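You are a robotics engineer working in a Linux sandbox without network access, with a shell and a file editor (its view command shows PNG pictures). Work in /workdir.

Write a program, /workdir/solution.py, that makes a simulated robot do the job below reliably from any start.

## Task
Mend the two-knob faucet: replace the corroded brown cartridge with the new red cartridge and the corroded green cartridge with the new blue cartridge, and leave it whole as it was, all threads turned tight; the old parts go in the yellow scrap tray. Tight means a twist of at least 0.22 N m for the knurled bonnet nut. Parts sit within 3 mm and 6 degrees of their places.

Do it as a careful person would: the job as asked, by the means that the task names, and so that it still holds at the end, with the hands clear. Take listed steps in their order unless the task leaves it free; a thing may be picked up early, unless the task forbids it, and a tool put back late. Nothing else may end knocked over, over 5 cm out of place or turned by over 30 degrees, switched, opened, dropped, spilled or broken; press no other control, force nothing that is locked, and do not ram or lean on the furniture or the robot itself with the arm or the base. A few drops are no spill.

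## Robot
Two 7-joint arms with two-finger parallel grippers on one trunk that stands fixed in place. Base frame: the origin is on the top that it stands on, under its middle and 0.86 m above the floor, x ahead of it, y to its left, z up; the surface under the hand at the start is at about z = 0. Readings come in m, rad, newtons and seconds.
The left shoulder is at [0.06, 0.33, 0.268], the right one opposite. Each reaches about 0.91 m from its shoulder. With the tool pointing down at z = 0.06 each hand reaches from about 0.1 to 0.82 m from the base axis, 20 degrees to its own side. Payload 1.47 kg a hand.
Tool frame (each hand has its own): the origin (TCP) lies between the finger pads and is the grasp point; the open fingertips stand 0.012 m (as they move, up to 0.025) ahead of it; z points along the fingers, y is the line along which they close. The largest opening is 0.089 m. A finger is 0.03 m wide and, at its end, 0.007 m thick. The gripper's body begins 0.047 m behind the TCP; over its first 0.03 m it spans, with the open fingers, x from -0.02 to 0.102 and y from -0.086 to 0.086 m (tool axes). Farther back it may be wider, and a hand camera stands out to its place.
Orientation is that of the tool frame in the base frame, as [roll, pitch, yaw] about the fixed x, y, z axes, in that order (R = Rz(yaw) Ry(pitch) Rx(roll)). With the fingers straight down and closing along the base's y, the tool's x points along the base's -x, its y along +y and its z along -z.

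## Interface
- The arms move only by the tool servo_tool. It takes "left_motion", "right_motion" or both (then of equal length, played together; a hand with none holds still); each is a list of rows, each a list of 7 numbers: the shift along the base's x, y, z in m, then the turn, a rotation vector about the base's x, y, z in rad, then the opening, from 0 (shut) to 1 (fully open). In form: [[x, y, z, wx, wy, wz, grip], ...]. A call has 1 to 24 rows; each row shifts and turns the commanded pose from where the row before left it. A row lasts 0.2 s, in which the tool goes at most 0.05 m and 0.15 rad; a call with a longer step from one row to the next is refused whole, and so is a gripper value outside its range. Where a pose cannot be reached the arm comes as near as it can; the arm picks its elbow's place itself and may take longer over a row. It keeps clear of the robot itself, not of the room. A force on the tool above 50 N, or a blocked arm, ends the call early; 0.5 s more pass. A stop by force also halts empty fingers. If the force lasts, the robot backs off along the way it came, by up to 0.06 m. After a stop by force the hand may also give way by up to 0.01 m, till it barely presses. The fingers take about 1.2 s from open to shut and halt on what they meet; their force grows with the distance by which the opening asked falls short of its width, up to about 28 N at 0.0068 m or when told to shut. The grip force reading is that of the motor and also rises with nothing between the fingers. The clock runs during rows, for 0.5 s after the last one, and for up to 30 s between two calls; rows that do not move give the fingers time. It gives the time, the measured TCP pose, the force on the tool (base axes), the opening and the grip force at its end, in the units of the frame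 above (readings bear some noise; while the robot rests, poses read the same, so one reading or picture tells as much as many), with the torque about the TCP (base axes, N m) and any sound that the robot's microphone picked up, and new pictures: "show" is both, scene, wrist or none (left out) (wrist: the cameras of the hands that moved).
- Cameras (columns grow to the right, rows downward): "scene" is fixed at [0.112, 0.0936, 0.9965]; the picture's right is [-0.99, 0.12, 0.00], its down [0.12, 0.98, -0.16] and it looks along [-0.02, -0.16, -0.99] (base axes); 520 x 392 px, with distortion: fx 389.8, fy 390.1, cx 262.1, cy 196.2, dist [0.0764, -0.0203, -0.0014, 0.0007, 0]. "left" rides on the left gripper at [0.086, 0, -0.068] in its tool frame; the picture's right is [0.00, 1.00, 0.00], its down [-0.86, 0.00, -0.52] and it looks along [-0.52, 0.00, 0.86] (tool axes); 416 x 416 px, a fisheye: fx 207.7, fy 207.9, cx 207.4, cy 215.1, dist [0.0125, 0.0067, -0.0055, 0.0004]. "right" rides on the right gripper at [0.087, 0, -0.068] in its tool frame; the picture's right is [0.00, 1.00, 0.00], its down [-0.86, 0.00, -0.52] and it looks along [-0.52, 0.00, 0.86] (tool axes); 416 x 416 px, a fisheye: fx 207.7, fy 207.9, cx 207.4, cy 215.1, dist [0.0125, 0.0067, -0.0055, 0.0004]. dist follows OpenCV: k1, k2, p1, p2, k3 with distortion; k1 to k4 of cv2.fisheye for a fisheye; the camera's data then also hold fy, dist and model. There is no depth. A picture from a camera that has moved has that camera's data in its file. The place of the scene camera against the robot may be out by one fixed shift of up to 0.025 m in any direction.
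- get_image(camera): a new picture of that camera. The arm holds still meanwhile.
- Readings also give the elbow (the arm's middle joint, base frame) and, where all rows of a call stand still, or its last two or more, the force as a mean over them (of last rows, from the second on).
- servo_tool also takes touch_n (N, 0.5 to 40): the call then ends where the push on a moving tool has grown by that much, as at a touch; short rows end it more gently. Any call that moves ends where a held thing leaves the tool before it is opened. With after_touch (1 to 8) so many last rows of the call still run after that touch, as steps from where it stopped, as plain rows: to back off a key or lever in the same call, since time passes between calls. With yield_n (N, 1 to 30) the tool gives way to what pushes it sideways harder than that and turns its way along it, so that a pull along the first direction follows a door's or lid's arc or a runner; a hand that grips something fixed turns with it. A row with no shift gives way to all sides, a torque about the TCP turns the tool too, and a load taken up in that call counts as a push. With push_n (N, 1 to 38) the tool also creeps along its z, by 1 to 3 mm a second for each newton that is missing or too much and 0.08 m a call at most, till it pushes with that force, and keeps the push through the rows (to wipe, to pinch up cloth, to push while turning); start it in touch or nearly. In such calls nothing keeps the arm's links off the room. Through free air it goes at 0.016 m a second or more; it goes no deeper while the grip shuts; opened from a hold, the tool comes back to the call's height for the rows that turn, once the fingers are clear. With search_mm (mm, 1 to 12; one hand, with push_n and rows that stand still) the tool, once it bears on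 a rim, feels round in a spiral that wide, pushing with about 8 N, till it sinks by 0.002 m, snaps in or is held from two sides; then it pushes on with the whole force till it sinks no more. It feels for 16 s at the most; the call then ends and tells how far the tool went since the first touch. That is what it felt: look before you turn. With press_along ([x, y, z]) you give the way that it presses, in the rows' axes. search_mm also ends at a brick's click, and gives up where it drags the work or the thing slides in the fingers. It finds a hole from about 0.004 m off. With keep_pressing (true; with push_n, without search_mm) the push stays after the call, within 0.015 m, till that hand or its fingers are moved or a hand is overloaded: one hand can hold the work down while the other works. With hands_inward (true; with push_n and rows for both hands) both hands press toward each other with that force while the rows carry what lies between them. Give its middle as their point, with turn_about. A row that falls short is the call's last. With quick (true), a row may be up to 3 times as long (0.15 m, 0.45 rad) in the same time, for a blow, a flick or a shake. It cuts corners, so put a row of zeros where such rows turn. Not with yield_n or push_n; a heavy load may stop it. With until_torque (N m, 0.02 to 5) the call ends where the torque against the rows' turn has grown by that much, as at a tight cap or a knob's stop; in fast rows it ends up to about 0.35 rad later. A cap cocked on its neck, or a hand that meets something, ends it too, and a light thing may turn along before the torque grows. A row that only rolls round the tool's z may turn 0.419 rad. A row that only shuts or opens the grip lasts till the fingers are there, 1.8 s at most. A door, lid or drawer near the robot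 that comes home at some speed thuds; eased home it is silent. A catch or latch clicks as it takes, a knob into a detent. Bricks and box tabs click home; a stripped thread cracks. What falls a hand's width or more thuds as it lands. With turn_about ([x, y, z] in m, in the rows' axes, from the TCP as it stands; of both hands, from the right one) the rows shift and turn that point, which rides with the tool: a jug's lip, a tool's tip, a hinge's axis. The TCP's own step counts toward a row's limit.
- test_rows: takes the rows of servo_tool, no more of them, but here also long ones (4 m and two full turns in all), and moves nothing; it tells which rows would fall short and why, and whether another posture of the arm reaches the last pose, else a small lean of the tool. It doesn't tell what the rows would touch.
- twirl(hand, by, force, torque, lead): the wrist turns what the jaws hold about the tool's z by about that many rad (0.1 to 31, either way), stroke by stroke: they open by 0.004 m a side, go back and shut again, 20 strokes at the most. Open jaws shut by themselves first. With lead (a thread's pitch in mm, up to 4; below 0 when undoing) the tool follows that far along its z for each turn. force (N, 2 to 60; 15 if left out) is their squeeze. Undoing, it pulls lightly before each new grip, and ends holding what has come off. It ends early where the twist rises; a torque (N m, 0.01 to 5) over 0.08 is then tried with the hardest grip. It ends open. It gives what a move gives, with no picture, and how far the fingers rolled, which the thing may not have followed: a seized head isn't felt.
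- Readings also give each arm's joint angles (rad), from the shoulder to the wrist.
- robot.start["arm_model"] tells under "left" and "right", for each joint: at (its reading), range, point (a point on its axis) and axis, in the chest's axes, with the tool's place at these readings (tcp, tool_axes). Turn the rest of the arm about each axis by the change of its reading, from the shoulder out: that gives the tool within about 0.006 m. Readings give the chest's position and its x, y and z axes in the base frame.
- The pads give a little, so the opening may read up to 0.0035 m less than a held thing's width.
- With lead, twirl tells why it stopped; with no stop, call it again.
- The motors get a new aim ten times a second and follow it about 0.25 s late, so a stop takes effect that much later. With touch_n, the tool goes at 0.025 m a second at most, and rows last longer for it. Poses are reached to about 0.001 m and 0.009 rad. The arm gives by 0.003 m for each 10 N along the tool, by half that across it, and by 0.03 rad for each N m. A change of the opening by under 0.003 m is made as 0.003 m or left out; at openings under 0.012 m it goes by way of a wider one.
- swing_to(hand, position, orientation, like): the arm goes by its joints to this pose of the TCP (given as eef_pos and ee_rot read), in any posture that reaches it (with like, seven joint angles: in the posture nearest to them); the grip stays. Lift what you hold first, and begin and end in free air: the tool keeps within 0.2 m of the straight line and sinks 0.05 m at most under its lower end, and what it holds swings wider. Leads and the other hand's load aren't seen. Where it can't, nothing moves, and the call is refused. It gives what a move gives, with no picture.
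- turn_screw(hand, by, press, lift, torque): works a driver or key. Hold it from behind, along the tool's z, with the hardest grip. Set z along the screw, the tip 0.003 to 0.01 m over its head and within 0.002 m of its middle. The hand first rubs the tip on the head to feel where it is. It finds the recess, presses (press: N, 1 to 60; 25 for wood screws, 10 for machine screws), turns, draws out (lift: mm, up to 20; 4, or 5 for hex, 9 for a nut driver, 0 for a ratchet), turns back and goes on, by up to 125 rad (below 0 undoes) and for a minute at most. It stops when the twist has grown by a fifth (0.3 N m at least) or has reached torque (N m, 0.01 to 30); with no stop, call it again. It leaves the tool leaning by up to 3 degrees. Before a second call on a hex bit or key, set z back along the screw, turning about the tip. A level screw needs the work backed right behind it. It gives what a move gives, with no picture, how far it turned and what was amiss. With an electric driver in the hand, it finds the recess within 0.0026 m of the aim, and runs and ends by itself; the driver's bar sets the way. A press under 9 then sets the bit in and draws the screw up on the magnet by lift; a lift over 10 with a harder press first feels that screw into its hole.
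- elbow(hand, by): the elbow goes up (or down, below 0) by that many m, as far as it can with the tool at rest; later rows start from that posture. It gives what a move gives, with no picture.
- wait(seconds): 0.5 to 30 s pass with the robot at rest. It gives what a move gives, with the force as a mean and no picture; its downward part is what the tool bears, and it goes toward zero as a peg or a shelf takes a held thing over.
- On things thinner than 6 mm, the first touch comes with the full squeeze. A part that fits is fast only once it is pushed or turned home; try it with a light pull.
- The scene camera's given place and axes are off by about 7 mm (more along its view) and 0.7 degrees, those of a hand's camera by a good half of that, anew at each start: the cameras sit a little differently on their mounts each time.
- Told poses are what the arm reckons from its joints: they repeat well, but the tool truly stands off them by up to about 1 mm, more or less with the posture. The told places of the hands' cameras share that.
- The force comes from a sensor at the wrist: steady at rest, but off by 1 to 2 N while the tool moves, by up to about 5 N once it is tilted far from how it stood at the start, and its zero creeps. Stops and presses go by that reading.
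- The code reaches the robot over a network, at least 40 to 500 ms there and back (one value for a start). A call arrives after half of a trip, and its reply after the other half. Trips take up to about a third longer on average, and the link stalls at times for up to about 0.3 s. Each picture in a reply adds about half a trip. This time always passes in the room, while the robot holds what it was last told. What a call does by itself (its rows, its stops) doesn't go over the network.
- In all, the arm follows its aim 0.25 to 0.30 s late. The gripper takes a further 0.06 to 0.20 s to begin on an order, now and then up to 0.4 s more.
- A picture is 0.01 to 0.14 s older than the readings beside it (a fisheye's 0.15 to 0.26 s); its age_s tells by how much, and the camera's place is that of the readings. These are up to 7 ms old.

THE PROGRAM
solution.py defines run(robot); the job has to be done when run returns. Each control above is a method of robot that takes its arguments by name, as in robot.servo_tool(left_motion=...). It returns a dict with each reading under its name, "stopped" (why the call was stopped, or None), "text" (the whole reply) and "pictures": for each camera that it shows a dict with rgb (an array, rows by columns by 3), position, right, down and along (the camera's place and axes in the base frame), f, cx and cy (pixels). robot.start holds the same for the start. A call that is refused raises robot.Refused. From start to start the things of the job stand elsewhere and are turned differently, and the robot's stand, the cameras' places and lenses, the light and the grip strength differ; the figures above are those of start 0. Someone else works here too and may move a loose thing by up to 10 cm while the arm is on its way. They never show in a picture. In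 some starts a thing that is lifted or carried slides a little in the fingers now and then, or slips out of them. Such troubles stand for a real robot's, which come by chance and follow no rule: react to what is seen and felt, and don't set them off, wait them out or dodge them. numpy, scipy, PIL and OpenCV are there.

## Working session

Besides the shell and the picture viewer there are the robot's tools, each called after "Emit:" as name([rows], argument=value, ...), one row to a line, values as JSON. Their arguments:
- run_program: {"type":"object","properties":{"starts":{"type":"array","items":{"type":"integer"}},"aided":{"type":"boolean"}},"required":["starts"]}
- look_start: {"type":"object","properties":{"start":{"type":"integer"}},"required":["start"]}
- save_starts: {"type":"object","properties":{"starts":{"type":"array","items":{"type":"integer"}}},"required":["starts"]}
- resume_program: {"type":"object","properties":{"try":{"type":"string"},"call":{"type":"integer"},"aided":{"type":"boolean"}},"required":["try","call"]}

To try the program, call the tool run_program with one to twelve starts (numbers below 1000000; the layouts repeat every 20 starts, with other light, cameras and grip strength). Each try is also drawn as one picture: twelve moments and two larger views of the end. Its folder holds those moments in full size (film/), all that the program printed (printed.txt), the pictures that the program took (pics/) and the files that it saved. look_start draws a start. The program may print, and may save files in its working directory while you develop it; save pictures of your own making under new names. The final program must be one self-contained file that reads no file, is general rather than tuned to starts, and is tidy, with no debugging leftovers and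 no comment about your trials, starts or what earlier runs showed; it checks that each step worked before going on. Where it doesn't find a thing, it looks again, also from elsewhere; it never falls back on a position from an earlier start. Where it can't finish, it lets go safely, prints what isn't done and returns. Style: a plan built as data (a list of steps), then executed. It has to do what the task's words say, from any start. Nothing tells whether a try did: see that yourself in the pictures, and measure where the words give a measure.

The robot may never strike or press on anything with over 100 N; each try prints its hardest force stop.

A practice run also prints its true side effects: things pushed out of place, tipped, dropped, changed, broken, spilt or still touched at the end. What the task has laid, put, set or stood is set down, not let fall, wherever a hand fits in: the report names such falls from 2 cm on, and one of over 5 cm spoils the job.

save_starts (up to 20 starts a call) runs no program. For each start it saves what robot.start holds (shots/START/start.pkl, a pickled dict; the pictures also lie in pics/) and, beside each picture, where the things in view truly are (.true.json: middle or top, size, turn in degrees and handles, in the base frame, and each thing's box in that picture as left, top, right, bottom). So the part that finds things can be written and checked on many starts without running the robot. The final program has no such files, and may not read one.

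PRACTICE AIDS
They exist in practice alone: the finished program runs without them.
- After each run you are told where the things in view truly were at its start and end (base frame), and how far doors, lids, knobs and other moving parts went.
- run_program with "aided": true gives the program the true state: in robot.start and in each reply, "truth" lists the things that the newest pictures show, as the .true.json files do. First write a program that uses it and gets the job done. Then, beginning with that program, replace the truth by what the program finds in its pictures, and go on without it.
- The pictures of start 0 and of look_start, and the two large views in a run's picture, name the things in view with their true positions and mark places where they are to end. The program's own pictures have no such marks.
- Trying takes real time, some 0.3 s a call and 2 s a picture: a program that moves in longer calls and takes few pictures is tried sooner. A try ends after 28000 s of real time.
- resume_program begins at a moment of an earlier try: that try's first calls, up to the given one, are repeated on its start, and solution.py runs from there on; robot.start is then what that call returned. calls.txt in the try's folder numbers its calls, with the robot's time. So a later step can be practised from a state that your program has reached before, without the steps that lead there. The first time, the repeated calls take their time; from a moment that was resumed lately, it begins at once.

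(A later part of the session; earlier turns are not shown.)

```bash
cd /workdir && cat src/1_core* src/2_view*
```

```text
"""Mend a two-knob faucet: swap both cartridges and put everything back together."""
import heapq
import math
from collections import namedtuple
from contextlib import suppress

import cv2
import numpy as np
from scipy.optimize import least_squares, minimize
from scipy.spatial.transform import Rotation

FULL_GAP = 0.0887
STIFFNESS = 2400        # N for each m that the arm gives across the tool
AHEAD, LEFT, UP = np.eye(3)
DOWN = np.diag([-1.0, 1.0, -1.0])       # fingers down, closing along y, camera towards the robot


class Trouble(Exception):
    """A step did not work."""


class NoWay(Trouble):
    """No hand can get to a pose."""


class Stuck(Trouble):
    """A part does not come off its seat."""


# ---------------------------------------------------------------- geometry

def vec(*values):
    return np.array(values, float)


def unit(v):
    return np.asarray(v, float) / np.linalg.norm(v)


def turn(axis, angle):
    """The rotation matrix about a unit axis."""
    x, y, z = axis
    k = np.array([[0, -z, y], [z, 0, -x], [-y, x, 0]], float)
    return np.eye(3) + math.sin(angle) * k + (1 - math.cos(angle)) * (k @ k)


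def rotvec(matrix):
    return Rotation.from_matrix(matrix).as_rotvec()


def spun(vector):
    return Rotation.from_rotvec(vector).as_matrix()


def angle_between(one, other):
    return math.acos(np.clip((np.trace(one @ other.T) - 1) / 2, -1, 1))


def down(yaw):
    """Fingers straight down, turned by yaw about the vertical."""
    return turn(UP, yaw) @ DOWN


def levelled(rot):
    """The fingers-down axes nearest to these."""
    return down(math.atan2(-rot[0, 1], rot[1, 1]))


def around(count):
    return np.linspace(-math.pi, math.pi, count, endpoint=False)


def at_height(point, z):
    return vec(point[0], point[1], z)


def apart(one, other):
    """The level distance between two points."""
    return math.hypot(one[0] - other[0], one[1] - other[1])


class Pose(namedtuple("Pose", "pos rot")):
    """A place and axes."""

    def __call__(self, points):
        return np.asarray(points, float) @ self.rot.T + self.pos

    def __matmul__(self, other):
        return Pose(self(other.pos), self.rot @ other.rot)

    def inverse(self):
        return Pose(-self.pos @ self.rot, self.rot.T)

    def raised(self, by):
        return Pose(self.pos + by * UP, self.rot)

    @property
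    def tilt(self):
        return math.acos(np.clip(self.rot[2, 2], -1, 1))


def upright(pos, yaw=0.0):
    return Pose(np.array(pos, float), turn(UP, yaw))


def drum(radius, low, high, x=0.0, y=0.0):
    """Points on the rims of an upright cylinder."""
    return np.array([(x + radius * math.cos(a), y + radius * math.sin(a), z) for z in {low, high} for a in around(20)])


def block(*spans, pitch=0.015):
    """A lattice of points that fills a box, given by its spans along x, y and z."""
    steps = [np.linspace(low, high, math.ceil(abs(high - low) / pitch) + 1) for low, high in spans]
    return np.stack(np.meshgrid(*steps), -1).reshape(-1, 3)


# ---------------------------------------------------------------- kinematics

class Chain:
    """Forward and inverse kinematics of one arm."""

    def __init__(self, model, chest):
        self.at = np.array(model["at"])
        self.low, self.high = np.array(model["range"]).T
        self.points = np.array(model["point"]) + chest
        self.axes = np.array([unit(a) for a in model["axis"]])
        self.tcp = np.array(model["tcp"]) + chest
        self.rot = Rotation.from_matrix(np.array(model["tool_axes"]).T).as_matrix()

    def forward(self, q):
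        """The tool's pose, and each joint's point and axis."""
        rot, shift = np.eye(3), np.zeros(3)
        points, axes = np.empty((7, 3)), np.empty((7, 3))
        for i in range(7):
            points[i], axes[i] = rot @ self.points[i] + shift, rot @ self.axes[i]
            step = turn(axes[i], q[i] - self.at[i])
            rot, shift = step @ rot, step @ (shift - points[i]) + points[i]
        return Pose(rot @ self.tcp + shift, rot @ self.rot), points, axes

    def solve(self, pose, q, rounds):
        """Joint angles near q that give this pose, or None."""
        for _ in range(rounds):
            now, points, axes = self.forward(q)
            error = np.concatenate([pose.pos - now.pos, 0.25 * rotvec(pose.rot @ now.rot.T)])
            size = np.linalg.norm(error)
            if size < 1e-3:
                return q
            jac = np.vstack([np.cross(axes, now.pos - points).T, 0.25 * axes.T])
            step = jac.T @ np.linalg.solve(jac @ jac.T + 2e-4 * np.eye(6), error * min(1.0, 0.12 / size))
            q = np.clip(q + step, self.low + 0.04, self.high - 0.04)
        return None

    def margin(self, q):
        """How far the joints are from their stops."""
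        return float(np.min(np.minimum(q - self.low, self.high - q)))

    def posture(self, pose):
        """The plain elbow-up posture for a pose, or None."""
        wrist = pose((0, 0, -0.25)) - self.points[0]
        q = vec(math.atan2(wrist[1], wrist[0]) * self.axes[0][2], -0.3, 0, 2.1, 0, 1.3, 0)
        now, _, axes = self.forward(q)
        twist = Rotation.from_matrix(pose.rot @ now.rot.T).as_quat()
        q[6] = (2 * math.atan2(twist[:3] @ axes[6], twist[3]) + math.pi) % math.tau - math.pi
        return self.solve(pose, np.clip(q, self.low + 0.05, self.high - 0.05), rounds=30)


# ---------------------------------------------------------------- the arms

def tip_reach(gap):
    """How far the fingertips stand ahead of the TCP at this opening."""
    return math.sqrt(0.055 ** 2 - (gap / 2 - 0.009) ** 2) - 0.030


HOUSING = np.vstack([block((-0.02, 0.02), (-0.04, 0.04), (-0.047, -0.047)),
                     block((-0.0375, 0.0375), (-0.05, 0.05), (-0.18, -0.062)),
                     block((-0.055, 0.055), (-0.055, 0.055), (-0.31, -0.18), pitch=0.03),
                     block((0.05, 0.102), (-0.016, 0.016), (-0.1, -0.05))])


def hand_points(gap):
    """Points that fill the hand at this opening, in the tool's axes."""
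    widths = ((0.0, 0.007), (0.015, 0.008), (0.03, 0.014), (0.045, 0.028), (0.06, 0.042))
    fingers = [block((-0.015, 0.015), (side * gap / 2, side * (gap / 2 + width)), [tip_reach(gap) - back] * 2)
               for side in (-1, 1) for back, width in widths]
    return np.vstack([HOUSING, *fingers])


class Arm:
    """One arm: its readings, the pose that it was last told, and its moves."""

    def __init__(self, robot, readings, side):
        self.robot, self.readings, self.side = robot, readings, side
        self.sign = 1 if side == "left" else -1
        self.chain = Chain(readings["arm_model"][side], np.array(readings["chest position"]))
        self.aim, self.asked_gap = self.pose, min(self.gap, FULL_GAP)
        self.camera_error, self.camera_gains = np.zeros(6), np.ones(3)
        self.load = self.load_pose = self.load_gap = None
        self.resting = False

    pos = property(lambda self: np.array(self.readings[self.side + "_eef_pos"]))
    rot = property(lambda self: Rotation.from_euler("xyz", self.readings[self.side + "_ee_rot"]).as_matrix())
    pose = property(lambda self: Pose(self.pos, self.rot))
    force = property(lambda self: np.array(self.readings[self.side + "_wrist_force"]))
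    torque = property(lambda self: np.array(self.readings[self.side + "_ft_torque"]))
    gap = property(lambda self: self.readings[self.side + "_finger_gap"])
    joints = property(lambda self: np.array(self.readings[self.side + "_joint angles"]))

    def call(self, control, **arguments):
        reply = getattr(self.robot, control)(**arguments)
        self.readings.update(reply)
        return reply

    def play(self, rows, **options):
        """Run rows of shifts and turns; keep track of the pose that they ask for; stop where the robot does."""
        self.resting = False
        for first in range(0, len(rows), 24):
            part = [[*map(float, row), self.asked_gap / FULL_GAP] for row in rows[first:first + 24]]
            reply = self.call("servo_tool", **{self.side + "_motion": part}, **options)
            ended = reply["stopped"] or "out of reach" in reply["text"]
            for row in np.array(part):
                self.aim = Pose(self.aim.pos + row[:3], spun(row[3:6]) @ self.aim.rot)
            astray = np.linalg.norm(self.pos - self.aim.pos) > 0.006 and np.linalg.norm(self.force) < 3
            if ended or astray or "yield_n" in options or "push_n" in options:
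                self.aim = self.pose
            if ended:
                break
        return reply

    def steps_to(self, poses):
        """The shifts and turns that lead from the pose last told through these."""
        return [np.concatenate([goal.pos - last.pos, rotvec(goal.rot @ last.rot.T)])
                for last, goal in zip([self.aim, *poses], poses)]

    def path(self, poses, step=0.045, **options):
        """Go in straight lines through these poses."""
        rows = []
        for leg in self.steps_to(poses):
            count = max(1, math.ceil(np.linalg.norm(leg[:3]) / step), math.ceil(np.linalg.norm(leg[3:]) / 0.145))
            rows += [leg / count] * count
        return self.play(rows, **options)

    def move(self, pose, **options):
        return self.path([pose], **options)

    def rise(self, by, **options):
        return self.move(self.aim.raised(by), **options)

    def trim(self):
        """Make up for what the tool stands off the pose that it was told."""
        aim = self.aim
        for _ in range(2):
            off = np.concatenate([aim.pos - self.pos, rotvec(aim.rot @ self.rot.T)])
            if np.linalg.norm(off[:3]) > 0.0005 or np.linalg.norm(off[3:]) > 0.008:
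                self.play([0.8 * off])
        self.aim = aim

    def roll(self, angle, rise=0.0, **options):
        """Turn about the vertical with the fingers pointing down."""
        count = max(1, math.ceil(abs(angle) / 0.4))
        return self.play([vec(0, 0, rise, 0, 0, angle) / count] * count, **options)

    def wind_back(self, way):
        """Roll the wrist to where a stroke in this direction has the most room."""
        self.roll(-2.7 * way - self.sign * self.joints[6])

    def stay(self, rows, **options):
        return self.play(np.zeros((rows, 6)), **options)

    def jaws(self, gap, **options):
        self.asked_gap = gap
        return self.stay(1, **options)

    def prepare_jaws(self, gap):
        """Narrow the opening at once, or widen it during the next move."""
        self.asked_gap = gap
        if gap < self.gap - 0.003:
            self.stay(1)

    def slide(self, by, most):
        """Go up or down till there or till the force reaches a limit, and ease off; give what the robot told.

        The arm turns a load along the tool into one across it, which would cock a part in its bore,
        so it goes in short steps and gives way to the sides at each.
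        """
        goal, told = self.pos[2] + by, ""
        for _ in range(40):
            if abs(self.force[2]) > most or (goal - self.pos[2]) * by <= 0:
                break
            told += self.play([vec(*self.force[:2] / STIFFNESS, math.copysign(0.0025, by), 0, 0, 0)])["text"]
        if np.linalg.norm(self.force) > 3:
            self.move(self.pose, step=0.004)
        return told

    def bear_down(self, force):
        """Go on down from a touch till the hand presses with this force, and stay so."""
        for _ in range(8):
            if self.force[2] < force:
                self.rise(-0.0015)

    def can_pass(self, poses):
        """Ask the robot whether these poses are in reach, one after the other."""
        rows = [[*map(float, leg), self.asked_gap / FULL_GAP] for leg in self.steps_to(poses)]
        try:
            return "fall short" not in self.robot.test_rows(**{self.side + "_motion": rows})["text"]
        except self.robot.Refused:
            return False

    def view(self):
        """A picture from the hand's camera, once the hand is still."""
        self.call("wait", seconds=0.5)
        picture = self.call("get_image", camera=self.side)["pictures"][self.side]
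        return View(picture, self.rot, self.camera_error, self.camera_gains)


# ---------------------------------------------------------------- pictures

def ramp(value, middle, width):
    return np.clip((value - middle) / width, -1, 1)


# From -1 (not at all) to 1 (fully), given red, green and blue as shares of the brightest of them,
# and the pixel's brightness as a share of that of its surroundings.
COLOURS = {
    "red": lambda r, g, b, lit: ramp(r - g - abs(g - b), 0.3, 0.2),
    "blue": lambda r, g, b, lit: ramp(b - np.maximum(r, g), 0.17, 0.2),
    "white": lambda r, g, b, lit: ramp(np.minimum(np.minimum(r, g), b), 0.62, 0.15).clip(-0.4),
    "stem": lambda r, g, b, lit: np.minimum(ramp(b, 0.3, -0.1), ramp(g, 0.4, 0.1)).clip(-0.4),
    "brass": lambda r, g, b, lit: np.maximum(ramp(b + 0.6 * (1 - r), 0.23, -0.07), ramp(g - b, 0.42, 0.08)),
    "yellow": lambda r, g, b, lit: np.minimum(ramp(g - b, 0.44, 0.1), ramp(g - r, -0.35, 0.06)),
    "green": lambda r, g, b, lit: np.minimum(ramp(g - r, 0.03, 0.12), ramp(g - b, 0.14, 0.08)).clip(-0.5),
    "brown": lambda r, g, b, lit: np.minimum(ramp(r - 2 * g + b, 0.06, 0.04), ramp(g - b, 0.09, 0.05)).clip(-0.5),
    "chrome": lambda r, g, b, lit: ramp(np.ptp([r, g, b], axis=0), 0.3, -0.09).clip(-0.3),
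    "metal": lambda r, g, b, lit: ramp(np.ptp([r, g, b], axis=0), 0.315, -0.09),
    "dark": lambda r, g, b, lit: ramp(lit, 0.55, -0.25),
}

# A convex piece of a thing: it shows its colour (weight above 0), only hides what is behind it (0),
# or is a border in which the colour must not go on (below 0). A ground lies behind all the other pieces.
Mark = namedtuple("Mark", "points colour weight ground", defaults=[False])


class View:
    """A picture from a hand's fisheye camera, whose mounting error is given in the tool's axes."""

    def __init__(self, picture, tool, error=np.zeros(6), gains=np.ones(3)):
        self.picture, self.tool, self.gains = picture, tool, gains
        self.focal, self.middle = vec(picture["f"], picture["fy"]), vec(picture["cx"], picture["cy"])
        self.bend = [*picture["dist"][::-1], 1]
        self.origin = np.array(picture["position"]) + tool @ error[:3]
        self.axes = np.array([picture["right"], picture["down"], picture["along"]]) @ spun(tool @ error[3:]).T
        self.size = np.array(picture["rgb"].shape[1::-1])
        self.maps = {}

    def project(self, points):
        """The pixels of points."""
        local = (points - self.origin) @ self.axes.T
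        off = np.hypot(local[..., 0], local[..., 1]) + 1e-9
        angle = np.minimum(np.arctan2(off, local[..., 2]), 1.5)
        return local[..., :2] * (angle * np.polyval(self.bend, angle ** 2) / off)[..., None] * self.focal + self.middle

    def on_level(self, pixel, z):
        """The point at this height, or the points at these heights, that a pixel shows."""
        plane = (pixel - self.middle) / self.focal
        off = angle = np.linalg.norm(plane) + 1e-9
        for _ in range(5):
            angle = off / np.polyval(self.bend, angle ** 2)
        ray = vec(*(plane / off * math.sin(angle)), math.cos(angle)) @ self.axes
        return self.origin + np.multiply.outer(z - self.origin[2], ray / min(ray[2], -0.05))

    def shows(self, points):
        """Whether points lie in the clear part of the picture, ahead of the fingers."""
        pixels = self.project(points)
        return (np.linalg.norm(pixels - self.middle, axis=-1) < 195) & (pixels[..., 1] < self.middle[1] + 80)

    def sample(self, image, points):
        """The values of an image of this view where it shows the points."""
        pixels = np.clip(np.round(self.project(points)).astype(int), 0, self.size - 1)
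        return image[pixels[..., 1], pixels[..., 0]]

    def shade(self, colour):
        """How much each pixel has of a colour."""
        if colour not in self.maps:
            rgb = (self.picture["rgb"] * self.gains).astype(np.float32)
            bright = rgb.max(2)
            lit = bright / (cv2.morphologyEx(bright, cv2.MORPH_CLOSE, np.ones((35, 35), np.uint8)) + 10)
            trust = 1 if colour == "dark" else np.clip((bright - 22) / 25, 0, 1)
            self.maps[colour] = trust * COLOURS[colour](*np.moveaxis(rgb, 2, 0) / (bright + 10), lit)
        return self.maps[colour]

    def has(self, colour, point, reach):
        """Whether a colour shows within this reach of a point."""
        return self.sample(self.shade(colour), point + reach * block(*[(-0.015, 0.015)] * 3) / 0.015).max() > 0.2

    def blobs(self, colour):
        """The middles and areas of the patches of a colour."""
        _, _, stats, middles = cv2.connectedComponentsWithStats((self.shade(colour) > 0.2).astype(np.uint8))
        return [(middle, area) for middle, area in zip(middles[1:], stats[1:, cv2.CC_STAT_AREA]) if area >= 6]

    def match(self, marks, pose):
        """Paint the marks at a pose, near ones first; give the pixels that bear them out, and all their pixels."""
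        free = np.ones(self.size[::-1], np.float32)
        score = area = 0.0
        eye = pose.inverse()(self.origin)
        for mark in sorted(marks, key=lambda m: (m.weight < 0, m.ground, np.linalg.norm(m.points.mean(0) - eye))):
            hull = cv2.convexHull(self.project(pose(mark.points)).astype(np.float32))[:, 0]
            left, top = np.maximum(hull.min(0), 0).astype(int)
            right, bottom = np.minimum(hull.max(0) + 2, self.size).astype(int)
            if len(hull) < 3 or right <= left or bottom <= top:
                continue
            edges = np.roll(hull, -1, 0) - hull
            edges /= np.hypot(*edges.T)[:, None] + 1e-9
            across = edges[:, 1:] * (hull[:, :1] - np.arange(left, right, dtype=np.float32))
            along = edges[:, :1] * (np.arange(top, bottom, dtype=np.float32) - hull[:, 1:])
            window = np.s_[top:bottom, left:right]
            painted = np.clip((across[:, None] + along[:, :, None]).min(0) + 0.5, 0, 1) * free[window]
            free[window] -= painted
            if mark.weight:
                shade = self.shade(mark.colour)[window]
                score += mark.weight * float((painted * (shade if mark.weight > 0 else np.maximum(shade, 0))).sum())
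                area += max(mark.weight, 0) * float(painted.sum())
        return score, area

    def quality(self, marks, pose):
        """How well the picture bears out the marks at a pose, from -1 to 1."""
        score, area = self.match(marks, pose)
        return score / (area + 4)


def score(views, marks, pose):
    return sum(view.match(marks, pose)[0] for view in views)


def fit(views, marks, pose, shifts=(AHEAD, LEFT), turns=()):
    """The pose near this one, shifted along and turned about the given axes, that the views bear out best."""
    pivot = pose(np.vstack([mark.points for mark in marks]).mean(0))
    shifts, turns = np.reshape(shifts, (-1, 3)), np.reshape(turns, (-1, 3))

    def moved(x):
        spin = spun(0.06 * x[len(shifts):] @ turns)
        return Pose(pivot + spin @ (pose.pos - pivot) + 0.002 * x[:len(shifts)] @ shifts, spin @ pose.rot)

    count = len(shifts) + len(turns)
    best = minimize(lambda x: -score(views, marks, moved(x)), np.zeros(count), method="Nelder-Mead",
                    options={"initial_simplex": np.vstack([np.zeros(count), np.eye(count)]),
                             "xatol": 0.03, "fatol": 0.1, "maxfev": 60 * count})
    return moved(best.x)
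```

```bash
cd /workdir && cat src/3_things* src/4_motion*
```

```text
# ---------------------------------------------------------------- the things and their measures

VALVE = 0.051           # from the faucet's middle to each valve; the red side is +y, the spout points to -x
BOARD_TOP = 0.012
TRAY_FLOOR = 0.004
BOARD_TINT = 1.418, 0.553       # the board's red and blue against its green, in white light
SIDES = {"red": 1, "blue": -1}

# solids and marks are given from the foot; seat: the foot's height when fitted; grip: the TCP's place;
# width: what the jaws read when they hold it; opening: how far they open for it.
Kind = namedtuple("Kind", "name solids marks seat grip width opening")


def disc(radius, z, x=0.0, y=0.0):
    return drum(radius, z, z, x, y)


def knob(colour):
    body = drum(0.0205, 0, 0.032)
    marks = [Mark(disc(0.009, 0.032), colour, 1), Mark(drum(0.0165, 0, 0.031), "chrome", 0.25),
             Mark(disc(0.006, 0), "dark", 0.3), Mark(drum(0.026, -0.005, 0.037), "chrome", -0.12)]
    return Kind("knob", [body], marks, 0.09, vec(0, 0, 0.028), 0.0405, 0.056)


def cartridge(colour, corroded):
    collar, body, stem = drum(0.0068, 0.027, 0.041), drum(0.0103, 0, 0.027), drum(0.0038, 0.041, 0.06)
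    if corroded:
        marks = [Mark(np.vstack([collar, drum(0.0103, 0.019, 0.027)]), colour, 1), Mark(drum(0.0103, 0, 0.005), colour, 0.5),
                 Mark(drum(0.0103, 0.007, 0.018), "white", 0.4), Mark(stem, "stem", 0.3)]
    else:
        marks = [Mark(collar, colour, 1), Mark(body, "white", 0.15), Mark(stem, "stem", 0.4)]
    marks.append(Mark(drum(0.016, 0.015, 0.05), colour, -0.5))
    return Kind("cartridge", [collar, body, stem], marks, 0.0515, vec(0, 0, 0.0555), 0.0148, 0.031)


def nut():
    body = drum(0.018, 0, 0.0162)
    marks = [Mark(body, "brass", 1, ground=True), Mark(disc(0.008, 0.0162), "brass", 0),
             Mark(drum(0.024, -0.004, 0.02), "brass", -1)]
    return Kind("nut", [body], marks, 0.0655, vec(0, 0, 0.027), 0.0365, 0.052)


def plate(margin):
    return np.vstack([disc(0.0275 + margin, 0.045, 0, side * VALVE) for side in (1, -1)])


def spout(margin):
    bends = (-0.005, 0.077), (-0.027, 0.093), (-0.058, 0.093), (-0.081, 0.075)
    joints = [drum(0.0098 + margin, z - 0.005, z + 0.005, x) for x, z in bends]
    return [np.vstack(pair) for pair in zip(joints, joints[1:])]


def cover():
    solids = [block((-0.0275, 0.0275), (-0.078, 0.078), (0, 0.045)),
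              block((-0.096, 0.012), (-0.011, 0.011), (0.055, 0.104))]
    marks = [Mark(plate(0), "metal", 0.2, ground=True), Mark(drum(0.014, 0.045, 0.06), "metal", 0),
             *(Mark(disc(0.0085, 0.045, 0, side * VALVE), "dark", 1) for side in (1, -1)),
             *(Mark(piece, "metal", 0.3) for piece in spout(0)),
             *(Mark(piece, "metal", -0.2) for piece in (plate(0.012), *spout(0.012)[1:]))]
    return Kind("cover", solids, marks, 0.044, vec(-0.012, 0, 0.091), 0.0207, 0.045)


# The cover as it rests when it has tipped onto its spout; points on its bare metal, and points just beside that.
TIPPED = Pose(vec(-0.007, 0, 0.018), turn(LEFT, -0.72))
ON_COVER = np.vstack([plate(-0.007)[::2], block((-0.08, -0.03), (0, 0), (0.09, 0.09), pitch=0.005)])
BY_COVER = np.array([(x, side * y, z) for side in (1, -1) for x, y, z in (
    (0.038, 0.02, 0.045), (0.038, 0.055, 0.045), (0.02, 0.085, 0.045), (-0.02, 0.085, 0.045), (-0.038, 0.055, 0.045),
    (-0.04, 0.022, 0.09), (-0.06, 0.022, 0.09), (-0.08, 0.022, 0.08))])


def tray():
    box = block((-0.0425, 0.0425), (-0.055, 0.055), (0, 0.022))
    marks = [Mark(box, "yellow", 1), Mark(block((-0.06, 0.06), (-0.072, 0.072), (0, 0)), "yellow", -1)]
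    return Kind("tray", [box], marks, None, None, None, None)


# The faucet's body on its pedestal, and the board that carries it and the spares' holder.
BOARD = block((-0.14, 0.06), (-0.27, 0.27), (BOARD_TOP, BOARD_TOP))
FIXTURE = [BOARD, block((-0.036, 0.036), (-0.087, 0.087), (0.045, 0.045)),
           block((-0.006, 0.006), (-VALVE, VALVE), (0.06, 0.06)), disc(0.008, 0.072),
           disc(0.016, 0.076, 0, VALVE), disc(0.016, 0.076, 0, -VALVE),
           block((-0.132, -0.09), (-0.256, -0.152), (0.027, 0.027))]
PLATE_DOTS = [[Mark(disc(0.0045, 0.044, -0.0228, side * VALVE), colour, 1)] for colour, side in SIDES.items()]

# Room that is left to the neighbouring things: low and tall ones behind the board, the wall's shelf, those at each end.
KEEP_OUT = [block((0.1, 0.5), (-0.9, 0.9), (0.045, 0.045)), block((0.145, 0.5), (-0.9, 0.9), (0.19, 0.19)),
            block((0.235, 0.5), (-0.9, 0.9), (1, 1)), block((-0.14, 0.5), (0.29, 0.9), (0.09, 0.09)),
            block((-0.14, 0.5), (-0.9, -0.445), (0.19, 0.19))]
UNSEEN = [block((0, 0.9), (-0.9, 0.9), (0.2, 0.2)), block((0.49, 0.9), (-0.9, 0.9), (1, 1))]
TRUNK = [disc(0.051, 0.085), block((-0.1, 0.05), (-0.032, 0.032), (1, 1)),
         *(disc(radius, z, 0.06, y) for radius, z in ((0.064, 0.015), (0.05, 1)) for y in (0.33, -0.33))]


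class Part:
    """A thing of the job; its place is "seat", "bench", "hand", or None when it has to be looked for."""

    def __init__(self, name, kind, side=0, place=None):
        self.name, self.kind, self.side, self.place = name, kind, side, place
        self.pose = None
        self.views_without = []     # views of the bench from before the part was put on it
        self.balked = None          # the hand that last found no way on with it
        self.misses = 0             # how often in a row the fingers have failed to get hold of it
        self.points = np.vstack(kind.solids)
        self.radius, _, self.height = self.points.max(0)

    lies = property(lambda self: self.pose.tilt > 0.15)
    heading = property(lambda self: math.atan2(self.pose.rot[1, 2], self.pose.rot[0, 2]))


class Relief:
    """The heights of what stands on the table, on a grid."""
    CELL, CORNER, SIZE = 0.0025, vec(-0.3, -0.9), np.array([480, 720])

    def __init__(self, solids):
        self.grids = {0: np.zeros(self.SIZE[::-1], np.float32)}
        for points in sorted(solids, key=lambda points: points[:, 2].max()):
            cv2.fillConvexPoly(self.grids[0], cv2.convexHull(self.cells(points)), float(points[:, 2].max()))

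    def cells(self, points):
        return np.clip(np.round((points[..., :2] - self.CORNER) / self.CELL), 0, self.SIZE - 1).astype(np.int32)

    def under(self, points, margin=0.0):
        """The greatest height within a margin of each point."""
        cells = round(margin / self.CELL)
        if cells not in self.grids:
            kernel = cv2.getStructuringElement(cv2.MORPH_ELLIPSE, (2 * cells + 1,) * 2)
            self.grids[cells] = cv2.dilate(self.grids[0], kernel)
        index = self.cells(points)
        return self.grids[cells][index[..., 1], index[..., 0]]

    def hides(self, point, eye, margin=0.0):
        """Whether something stands within a margin of the line of sight."""
        line = point + np.outer(np.arange(0.012, 0.2, 0.004), unit(eye - point))
        return bool(np.any(line[:, 2] < self.under(line, margin)))

    def room(self, points, margin):
        """How far the points stay above what lies within a margin of them."""
        return float((points[:, 2] - self.under(points, margin)).min())


# ---------------------------------------------------------------- moving among the things

Option = namedtuple("Option", "arm pose cost", defaults=[0.0])


class Bench:
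    """Knows where the things are, and moves the hands so that they keep clear of them."""

    def __init__(self, robot):
        self.robot, self.readings = robot, dict(robot.start)
        self.arms = [Arm(robot, self.readings, side) for side in ("right", "left")]
        self.faucet, self.keep_out = None, []
        parts = [Part("cover", cover(), 0, "seat"), Part("tray", tray())]
        for (colour, side), old in zip(SIDES.items(), ("brown", "green")):
            parts += [Part(f"{colour} knob", knob(colour), side, "seat"), Part(f"{colour} nut", nut(), side, "seat"),
                      Part(f"{old} cartridge", cartridge(old, True), side, "seat"),
                      Part(f"{colour} cartridge", cartridge(colour, False), side)]
        self.parts = {part.name: part for part in parts}

    def seat(self, part):
        """The pose of a part when it is fitted."""
        return self.faucet @ upright((0, part.side * VALVE, part.kind.seat))

    def set_faucet(self, pose):
        """Note where the faucet stands; what is fitted to it goes along."""
        self.faucet = pose
        for part in self.parts.values():
            if part.place == "seat":
                part.pose = self.seat(part)

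    def set_room(self, pose):
        """Note where the faucet stands at first, and with it the room that is left to its neighbours."""
        self.set_faucet(pose)
        self.keep_out = list(map(pose, KEEP_OUT))

    def solids(self, but=()):
        """The shapes of the faucet and of the parts whose places are known."""
        return [*map(self.faucet, FIXTURE), *(part.pose(solid) for part in self.parts.values() for solid in part.kind.solids
                                              if part.place in ("seat", "bench") and part not in but)]

    def cover_room(self):
        """The shapes of the cover as it sits on the faucet."""
        cover = self.parts["cover"]
        return list(map(self.seat(cover), cover.kind.solids))

    def relief(self, but=()):
        return Relief(TRUNK + (self.keep_out + self.solids(but) if self.faucet else UNSEEN))

    def other(self, arm):
        return self.arms[arm is self.arms[0]]

    def strain(self, arm, pose, hand, relief):
        """How awkward a pose is; infinite where the hand would touch something or the arm cannot take it."""
        points = pose(hand)
        if relief.room(points, 0.0025) < 0.001:
            return math.inf
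        posture = arm.chain.posture(pose)
        if posture is None or arm.chain.margin(posture) < 0.1:
            return math.inf
        cramped = sum(relief.room(points, margin) < 0.001 for margin in (0.005, 0.01, 0.015))
        stretched = max(0.0, apart(pose.pos, arm.chain.points[0]) - 0.45)
        crossed = max(0.0, 0.24 - apart(pose((0, 0, -0.25)), self.other(arm).chain.points[0]))
        return 4 * max(0.0, 0.5 - arm.chain.margin(posture)) + 0.5 * cramped + 10 * stretched + 50 * crossed

    def route(self, arm, corners, goal, roll, relief):
        """Poses that lead by way of the corners to the goal, just high enough to pass over everything."""
        body = hand_points(max(arm.gap, arm.asked_gap))
        if arm.load:
            body = np.vstack([body, arm.load_pose(arm.load.points)])
        start, spin = arm.aim, rotvec(goal.rot @ turn(UP, -roll) @ arm.aim.rot.T)
        sweep = np.linalg.norm(spin + roll * start.rot[:, 2])
        stops = [(start.pos, 0), *zip(corners, (0, 1)), (goal.pos, 1)]
        samples = [(start.pos, 0)]
        for (here, begun), (there, ended) in zip(stops, stops[1:]):
            count = 3 * max(1, math.ceil(apart(here, there) / 0.04), math.ceil((ended - begun) * sweep / 0.135))
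            samples += [(here + (there - here) * k / count, begun + (ended - begun) * k / count)
                        for k in range(1, count + 1)]
        poses = [Pose(pos, spun(share * spin) @ start.rot @ turn(UP, share * roll)) for pos, share in samples]
        ends = [min(apart(pose.pos, end.pos) + 0.1 * angle_between(pose.rot, end.rot) for end in (start, goal))
                for pose in poses]
        need = np.array([pose.pos[2] + max(0.0, 0.012 - relief.room(pose(body), min(0.0125, 0.002 + 0.2 * way)))
                         for pose, way in zip(poses, ends)])
        if need.max() > 0.6:
            return None
        need = np.array([need[max(0, k - 2):k + 3].max() for k in range(0, len(poses), 3)])
        need = np.minimum(np.maximum.accumulate(need), np.maximum.accumulate(need[::-1])[::-1])
        return [Pose(at_height(pose.pos, z), pose.rot) for pose, z in zip(poses[::3], need)] + [goal]

    def travel(self, arm, goal, then=()):
        """Go to a pose from which the poses in then are in reach; False, without a move, where there is no way."""
        posture = arm.chain.posture(goal)
        if posture is None:
            return False
        self.raise_elbow(arm)
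        relief, roll = self.relief(), -arm.sign * (posture[6] - arm.joints[6])
        out = [vec(max(pos[0], 0.26), *pos[1:]) for pos in (arm.aim.pos, goal.pos)]
        for corners in ([], out, [out[0], out[0]], [out[1], out[1]]):
            poses = self.route(arm, corners, goal, roll, relief)
            if poses and arm.can_pass([*poses[:-1][::max(2, math.ceil(len(poses) / 18))], goal, *then]):
                self.expect_arrival(arm, arm.path(poses), goal)
                return True
        return False

    def expect_arrival(self, arm, reply, goal):
        self.check_load(arm)
        if np.linalg.norm(arm.pos - goal.pos) > 0.01 or angle_between(arm.rot, goal.rot) > 0.06:
            raise Trouble(f"the {arm.side} hand did not get through: {reply['stopped'] or 'out of reach'}")

    def check_load(self, arm):
        """Make sure that the hand still holds its part."""
        part = arm.load
        if part and arm.gap < arm.load_gap - 0.004:
            if part.kind.name == "cartridge" and arm.gap > 0.005:
                arm.load_pose, arm.load_gap = arm.load_pose @ upright((0, 0, -0.016)), arm.gap
                raise Trouble(f"the {part.name} slid down to a thinner part")
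            part.pose, part.place, arm.load = arm.pose @ arm.load_pose, None, None
            if apart(part.pose.pos, self.seat(part).pos) < 0.006:
                part.pose, part.place = self.seat(part), "seat"
            raise Trouble(f"the {part.name} slipped out of the fingers")

    def raise_elbow(self, arm):
        """Bring a sunken elbow back up."""
        posture = arm.chain.posture(arm.pose)
        if posture is not None:
            sunk = arm.chain.forward(posture)[1][3, 2] - arm.readings[arm.side + "_elbow"][2]
            if sunk > 0.06:
                with suppress(self.robot.Refused):
                    arm.call("elbow", hand=arm.side, by=float(sunk))

    def reach(self, options, hover=0.0, gap=None, but=()):
        """Bring a hand over the least awkward of these poses, the other hand out of its way; give that option."""
        relief, hands = self.relief(but), {arm: hand_points(arm.gap if gap is None else gap) for arm in self.arms}
        queue = [(option.cost + 0.15 * angle_between(option.pose.rot, option.arm.aim.rot) + 0.6 * option.arm.resting,
                  index, False) for index, option in enumerate(options)]
        heapq.heapify(queue)
        while queue and queue[0][0] < math.inf:
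            cost, index, weighed = heapq.heappop(queue)
            option = options[index]
            if not weighed:
                cost += self.strain(option.arm, option.pose, hands[option.arm], relief)
                heapq.heappush(queue, (cost, index, True))
                continue
            self.rest(self.other(option.arm))
            if gap is not None and not option.arm.load:
                option.arm.prepare_jaws(gap)
            if self.travel(option.arm, option.pose.raised(hover), [option.pose]):
                return option
        raise NoWay("no hand finds a way there")

    def rest(self, arm):
        """Take a hand out to its side."""
        arm.resting = arm.resting or any(self.travel(arm, Pose(vec(0.26, arm.sign * 0.57, 0.3), down(arm.sign * yaw)))
                                         for yaw in (1.4, 2.2, -2.6))

    def look(self, pos, yaw=0.0, arms=None):
        """A view from a hand at about this place, turned by about this yaw."""
        busy = [arm for arm in self.arms if arm.load]
        shifts = ((0, 0, 0), (0, 0, 0.06), (0.08, 0, 0.06), (-0.08, 0, 0.12))
        options = [Option(arm, Pose(pos + shift, down(yaw + off)), abs(off) + 12 * np.linalg.norm(shift))
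                   for arm in busy or arms or self.arms for shift in shifts for off in around(8)]
        return self.reach(options).arm.view()
```

```bash
cd /workdir && cat src/5_find*
```

```text
# ---------------------------------------------------------------- finding the things

def pair_poses(view, left, right):
    """The poses on the table that put two marks, which differ only in y, on blobs of their colours."""
    (x, y, z), spacing = left.points.mean(0), left.points[:, 1].mean() - right.points[:, 1].mean()
    return [upright(at_height(a, 0), math.atan2(b[0] - a[0], a[1] - b[1])) @ upright((-x, -y, 0))
            for a in (view.on_level(pixel, z) for pixel, _ in view.blobs(left.colour))
            for b in (view.on_level(pixel, z) for pixel, _ in view.blobs(right.colour))
            if abs(apart(a, b) - spacing) < 0.008]


def metal_at(views, points):
    """How much bare metal the views show at each group of points."""
    return np.mean([view.sample(view.shade("metal"), points) * view.shows(points) for view in views], axis=(0, -1))


def best_views(views, marks, pose, count):
    """The views that bear out the marks at a pose best."""
    return sorted(views, key=lambda view: -view.match(marks, pose)[0])[:count]


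def support(views, marks, pose):
    """How well the three best views bear out the marks at a pose."""
    return sum(sorted([0, 0, 0] + [view.quality(marks, pose) for view in views])[-3:]) / 3


def likelihood(pose):
    """How much to trust a stance: upright more than on a side or on its head, and those more than leaning."""
    return 1.0 if pose.tilt < 0.15 else 0.95 if abs(math.sin(2 * pose.tilt)) < 0.1 else 0.8


def lean(tilt, heading):
    """The axes of a round part whose top leans towards a heading."""
    return turn(UP, heading) @ turn(LEFT, tilt)


class Finder(Bench):
    """Finds the things in the pictures of the hands' cameras."""

    def landmarks(self):
        """Groups of marks that show where the faucet stands, as it is put together now, in its own axes."""
        if self.parts["cover"].place != "seat":
            return PLATE_DOTS
        groups = []
        for colour, side in SIDES.items():
            if self.parts[f"{colour} knob"].place == "seat":
                groups.append([Mark(disc(0.009, 0.122, 0, side * VALVE), colour, 1)])
            elif self.parts[f"{colour} cartridge"].place == "seat":
                groups.append([Mark(drum(0.0068, 0.089, 0.0925, 0, side * VALVE), colour, 1),
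                               Mark(drum(0.0038, 0.0925, 0.1115, 0, side * VALVE), colour, 0)])
        return groups

    def sightings(self, view):
        """The landmarks that a view shows near their expected places: where each belongs, and where it is seen."""
        found = []
        for marks in self.landmarks():
            pose = fit([view], marks, self.faucet)
            if view.quality(marks, pose) > 0.35:
                found.append((marks[0].points.mean(0), pose(marks[0].points.mean(0))))
        return found

    def faucet_in(self, views):
        """The faucet's pose where two of these views agree on it, or None."""
        if len(self.landmarks()) < 2:
            return None
        left, right = (marks[0] for marks in self.landmarks())
        found = [(view, fit([view], [left, right], pose, turns=[UP]))
                 for view in views for pose in pair_poses(view, left, right)]
        agreed = [(min(one.quality([left, right], pose), two.quality([left, right], twin)), pose)
                  for one, pose in found for two, twin in found if apart(one.origin, two.origin) > 0.1
                  and apart(pose.pos, twin.pos) < 0.025 and angle_between(pose.rot, twin.rot) < 0.15]
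        quality, pose = max(agreed, key=lambda item: item[0], default=(0, None))
        return pose if quality > 0.25 else None

    def calibrate(self, arm, views):
        """Work out how a hand's camera sits and how it tints, and where the faucet is; give the corrected views."""
        seen = [(view, belongs, view.project(point)) for view in views for belongs, point in self.sightings(view)]
        if len(seen) < 8:
            raise Trouble("the knobs' caps are not seen well enough")

        def faucet(x):
            return self.faucet @ upright((x[6], x[7], 0), x[8])

        def misses(x):
            pixels = [View(view.picture, view.tool, x[:6]).project(faucet(x)(belongs)) - pixel
                      for view, belongs, pixel in seen]
            return np.concatenate([*pixels, 0.3 * x[:3] / 0.003, 0.3 * x[3:6] / 0.005])

        x = least_squares(misses, np.zeros(9), loss="soft_l1", f_scale=0.5, x_scale=0.003).x
        self.set_room(faucet(x))
        wood = self.faucet(block((-0.07, -0.045), (-0.24, 0.14), (BOARD_TOP, BOARD_TOP)))
        r, g, b = np.vstack([view.sample(view.picture["rgb"], wood) for view in views]).T + 1.0
        arm.camera_error, arm.camera_gains = x[:6], vec(BOARD_TINT[0] / np.median(r / g), 1, BOARD_TINT[1] / np.median(b / g))
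        return [View(view.picture, view.tool, arm.camera_error, arm.camera_gains) for view in views]

    def sight_faucet(self):
        """Measure anew where the faucet stands, as the board may have shifted."""
        for height in (0.19, 0.24, 0.3, 0.19):
            views = [self.look(self.faucet((0.02, side * 0.06, height))) for side in (1, -1)]
            seen = [sighting for view in views for sighting in self.sightings(view)]
            if len(seen) >= 2:
                belongs, found = (np.array(points) for points in zip(*seen))
                found = self.faucet.inverse()(found)
                spread = belongs[:, 1] - belongs[:, 1].mean()
                change = upright((0, 0, 0), -(spread @ found[:, 0]) / (spread @ spread + 1e-4))
                return self.set_faucet(self.faucet @ upright(at_height((found - change(belongs)).mean(0), 0)) @ change)
            self.set_faucet(self.faucet_in(views) or self.faucet)
        raise Trouble("the faucet is not seen")

    def levels_at(self, point):
        """The heights of the surfaces on which something at about this place may rest."""
        heights = Relief(list(map(self.faucet, FIXTURE))).under(point + disc(0.015, 0))
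        levels = {round(float(z), 3) for z in heights} | ({BOARD_TOP} if heights.any() else set())
        return levels | ({self.parts["tray"].pose.pos[2] + TRAY_FLOOR} if self.in_tray(point) else set())

    def in_tray(self, point):
        tray = self.parts["tray"]
        return tray.place and np.all(np.abs(tray.pose.inverse()(point)[:2]) < tray.points.max(0)[:2])

    def clues(self, part, key, views):
        """Points at which several views show a blob of the colour of one of a part's marks, and about its size."""
        size = np.ptp(key.points, axis=0).max()
        taken = [other.pose(mark.points.mean(0)) for other in self.parts.values() for mark in other.kind.marks
                 if other is not part and other.place and mark.colour == key.colour and mark.weight == key.weight]
        blocking = Relief(self.solids(but=[part, self.parts["tray"]]))
        heights, clues = np.arange(0.004, 0.13, 0.004), []
        for view in views:
            for pixel, area in view.blobs(key.colour):
                line = view.on_level(pixel, heights)
                share = area / (size * view.focal[0] / np.linalg.norm(line[4] - view.origin)) ** 2
                if 0.1 < share < 2.0:
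                    votes = sum(np.maximum(other.sample(other.shade(key.colour), line), 0) for other in views)
                    point = line[votes >= 0.85 * votes.max()].mean(0)
                    x, y, _ = self.faucet.inverse()(point)
                    if (x < 0.15 and abs(y) < 0.57 and not blocking.hides(point, view.origin)
                            and all(apart(point, spot) > 0.014 for spot in taken)):
                        clues.append(point)
        found = []
        while clues and len(found) < 6:
            near = np.linalg.norm(np.array(clues)[:, None] - np.array(clues), axis=2) < 0.6 * size
            group = near[near.sum(1).argmax()]
            if group.sum() < 2:
                break
            found.append(np.median(np.array(clues)[group], axis=0))
            clues = [clue for clue, used in zip(clues, group) if not used]
        return found

    def stances(self, part, key, views, point, level):
        """The ways in which a part may rest on a level, with a mark of it in the line of sight of a point."""
        marks, middle = part.kind.marks, key.points.mean(0)
        pixel = views[0].project(point)
        if part.kind.name == "tray":
            rough = [upright(at_height(point, level), yaw / 2) for yaw in around(6)]
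            pose = max(rough, key=lambda pose: score(views, marks, pose))
            yield fit(views, marks, fit(views, marks, pose, 4 * np.eye(3)[:2], [3 * UP]), turns=[UP])
            return
        for tilt in (0, 0.9, math.pi / 2, math.pi)[:3 if part.kind.name == "cartridge" else 4]:
            headed = 0 < tilt < math.pi
            rough = [Pose(views[0].on_level(pixel, level - ((part.points - middle) @ rot[2]).min()) - rot @ middle, rot)
                     for rot in (lean(tilt, heading) for heading in around(12 if headed else 1))]
            pose = max(rough, key=lambda pose: score(views, marks, pose))
            if tilt == 0.9:
                pose = fit(views, marks, pose, np.eye(3), [UP, pose.rot[:, 1]])
                pose = pose.raised(level - pose(part.points)[:, 2].min())
            if abs(pose.tilt - tilt) < 0.5:
                yield fit(views, marks, pose, turns=[UP] if headed else [])

    def cover_stances(self, marks, views):
        """Poses of the cover, upright or tipped, at which the views show most of its outline."""
        grid = self.faucet(block((-0.3, 0.15), (-0.57, 0.45), (0.006, 0.006), pitch=0.009))
        grid = grid[metal_at(views, grid[:, None] + disc(0.022, 0.045)) > 0]
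        for stance in (upright((0, 0, 0)), TIPPED) if len(grid) else ():
            turned = [upright((0, 0, 0), yaw) @ stance for yaw in around(24)]
            fits = np.array([metal_at(views, grid[:, None] + pose(ON_COVER))
                             - metal_at(views, grid[:, None] + pose(BY_COVER)) for pose in turned])
            for _ in range(3):
                which, where = np.unravel_index(fits.argmax(), fits.shape)
                fits[:, np.linalg.norm(grid - grid[where], axis=1) < 0.04] = -9
                pose = upright(grid[where]) @ turned[which]
                near = best_views(views, marks, pose, 4)
                pose = fit(near, marks, pose, 2 * np.eye(3), [UP])
                if stance is TIPPED:
                    pose = fit(near, marks, pose, np.eye(3), [UP, pose.rot[:, 1]])
                else:
                    level = min(self.levels_at(pose.pos), key=lambda level: abs(level - pose.pos[2]))
                    pose = fit(near, marks, Pose(at_height(pose.pos, level), pose.rot), turns=[UP])
                if abs(pose.tilt - stance.tilt) < 0.25:
                    yield pose

    def poses_for(self, part, views):
        """Poses of a part that the views suggest."""
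        marks = part.kind.marks
        if part.kind.name == "cover":
            return list(self.cover_stances(marks, views))
        poses, blocking = [], Relief(self.solids(but=[part, self.parts["tray"]]))
        for key in marks[:2 if part.kind.name == "knob" else 1]:
            for point in self.clues(part, key, views):
                near = [view for view in views if view.shows(point) and view.has(key.colour, point, 0.008)
                        and not blocking.hides(point, view.origin)]
                near = sorted(near, key=lambda view: np.linalg.norm(view.origin - point))[:5]
                if len(near) >= 2:
                    stances = [pose for level in self.levels_at(point) for pose in self.stances(part, key, near, point, level)]
                    poses.append(max(stances, key=lambda pose: likelihood(pose) * support(near, marks, pose)))
        return poses

    def rating(self, part, views, pose):
        """How well the views bear out a pose; less so if it is far from the last one, or if they always did."""
        far = max(0.0, apart(pose.pos, part.pose.pos) - 0.12) if part.pose else 0.0
        cover = Relief(self.cover_room())
        earlier = [view for view in part.views_without if not cover.hides(pose.pos, view.origin, 0.02)]
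        return support(views, part.kind.marks, pose) - support(earlier, part.kind.marks, pose) - 0.5 * far

    def ranked(self, part, views):
        """The poses of a part that the views bear out, best first."""
        rated = [(self.rating(part, views, pose), pose) for pose in self.poses_for(part, views)]
        return [pose for rating, pose in sorted(rated, key=lambda item: -item[0]) if rating > 0.16]

    def views_from(self, places, arms=None):
        """Views from those of these places and yaws that a hand can reach."""
        views = []
        for pos, yaw in places:
            with suppress(Trouble):
                views.append(self.look(pos, yaw, arms))
        return views

    def sweep(self, side, yaw=0.0):
        """Places and yaws from which one half of the bench is seen."""
        return [(self.faucet((x, side * y, 0.27)), side * yaw)
                for x, y in ((0.09, 0.32), (-0.06, 0.32), (-0.06, 0.11), (0.09, 0.11))]

    def guesses(self, part):
        """Where a part may be: where it was last, then wherever sweeps over the bench suggest."""
        if part.pose and part.misses < 2:
            yield part.pose
        for yaw in (0.0, 1.6):
            yield from self.ranked(part, self.views_from(self.sweep(1, yaw) + self.sweep(-1, yaw)[::-1]))[:3]

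    def locate(self, part):
        """Look for a loose part, and measure its pose from close by."""
        part.place = None
        for guess in self.guesses(part):
            for _ in range(3):
                middle = guess(part.kind.marks[0].points.mean(0))
                over = vec(max(middle[0], 0.19), middle[1], 0.17 + 0.07 * (part.kind.name in ("cover", "tray")))
                poses = self.ranked(part, self.views_from([(over, yaw) for yaw in (-1.6, 0, 1.6)]))
                if not poses:
                    break
                guess, moved = poses[0], apart(poses[0].pos, guess.pos)
                if moved < 0.04:
                    part.pose, part.place = guess, "bench"
                    return
        raise Trouble(f"the {part.name} is not found")

    def confirm(self, arm, part):
        """Check in a fresh view that a part is where it is thought to be, and refine its pose."""
        view, marks = arm.view(), part.kind.marks
        turns = [UP] if part.kind.name in ("cover", "tray") or part.lies else []
        pose = fit([view], marks, part.pose, turns=turns)
        if view.quality(marks, pose) < 0.15 or apart(pose.pos, part.pose.pos) > 0.012:
            return False
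        part.pose = pose
        return True

    def find_faucet(self):
        """Find the faucet, from the first pictures or else from more views; give each hand's views."""
        views = {arm: [View(self.robot.start["pictures"][arm.side], arm.rot)] for arm in self.arms}
        for arm in self.arms:
            arm.move(Pose(vec(min(arm.pos[0], 0.3), arm.pos[1], max(arm.pos[2], 0.3)), arm.rot))
        right = self.arms[0]
        for x, y in ((0.33, -0.06), (0.33, 0.1), (0.26, -0.2), (0.26, 0), (0.26, 0.2), (0.38, 0), (0.33, -0.3), (0.33, 0.3)):
            pose = self.faucet_in(sum(views.values(), []))
            if pose:
                self.set_room(pose)
                return views
            views[right] += self.views_from([(vec(x, y, 0.33), 0.0)], [right])
        raise Trouble("the faucet is not found")

    def survey(self):
        """Find the faucet, get to know both cameras, and find the tray and the new cartridges."""
        own, views = self.find_faucet(), []
        for arm in self.arms[::-1]:
            near = [(self.faucet((0, -arm.sign * y * VALVE, z)), -arm.sign * quarters * math.pi / 2)
                    for y, z, quarters in ((0, 0.3, 1), (-1, 0.19, 1), (0, 0.3, -1), (1, 0.19, -1), (1, 0.19, 0),
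                                           (-1, 0.19, 0), (0, 0.3, 0))]
            views += self.calibrate(arm, own[arm] + self.views_from(self.sweep(arm.sign) + near, [arm]))
        for part in self.parts.values():
            if part.place == "seat":
                part.views_without = views
            elif part.place is None:
                part.pose = next(iter(self.ranked(part, views)), None)
                self.locate(part)
```

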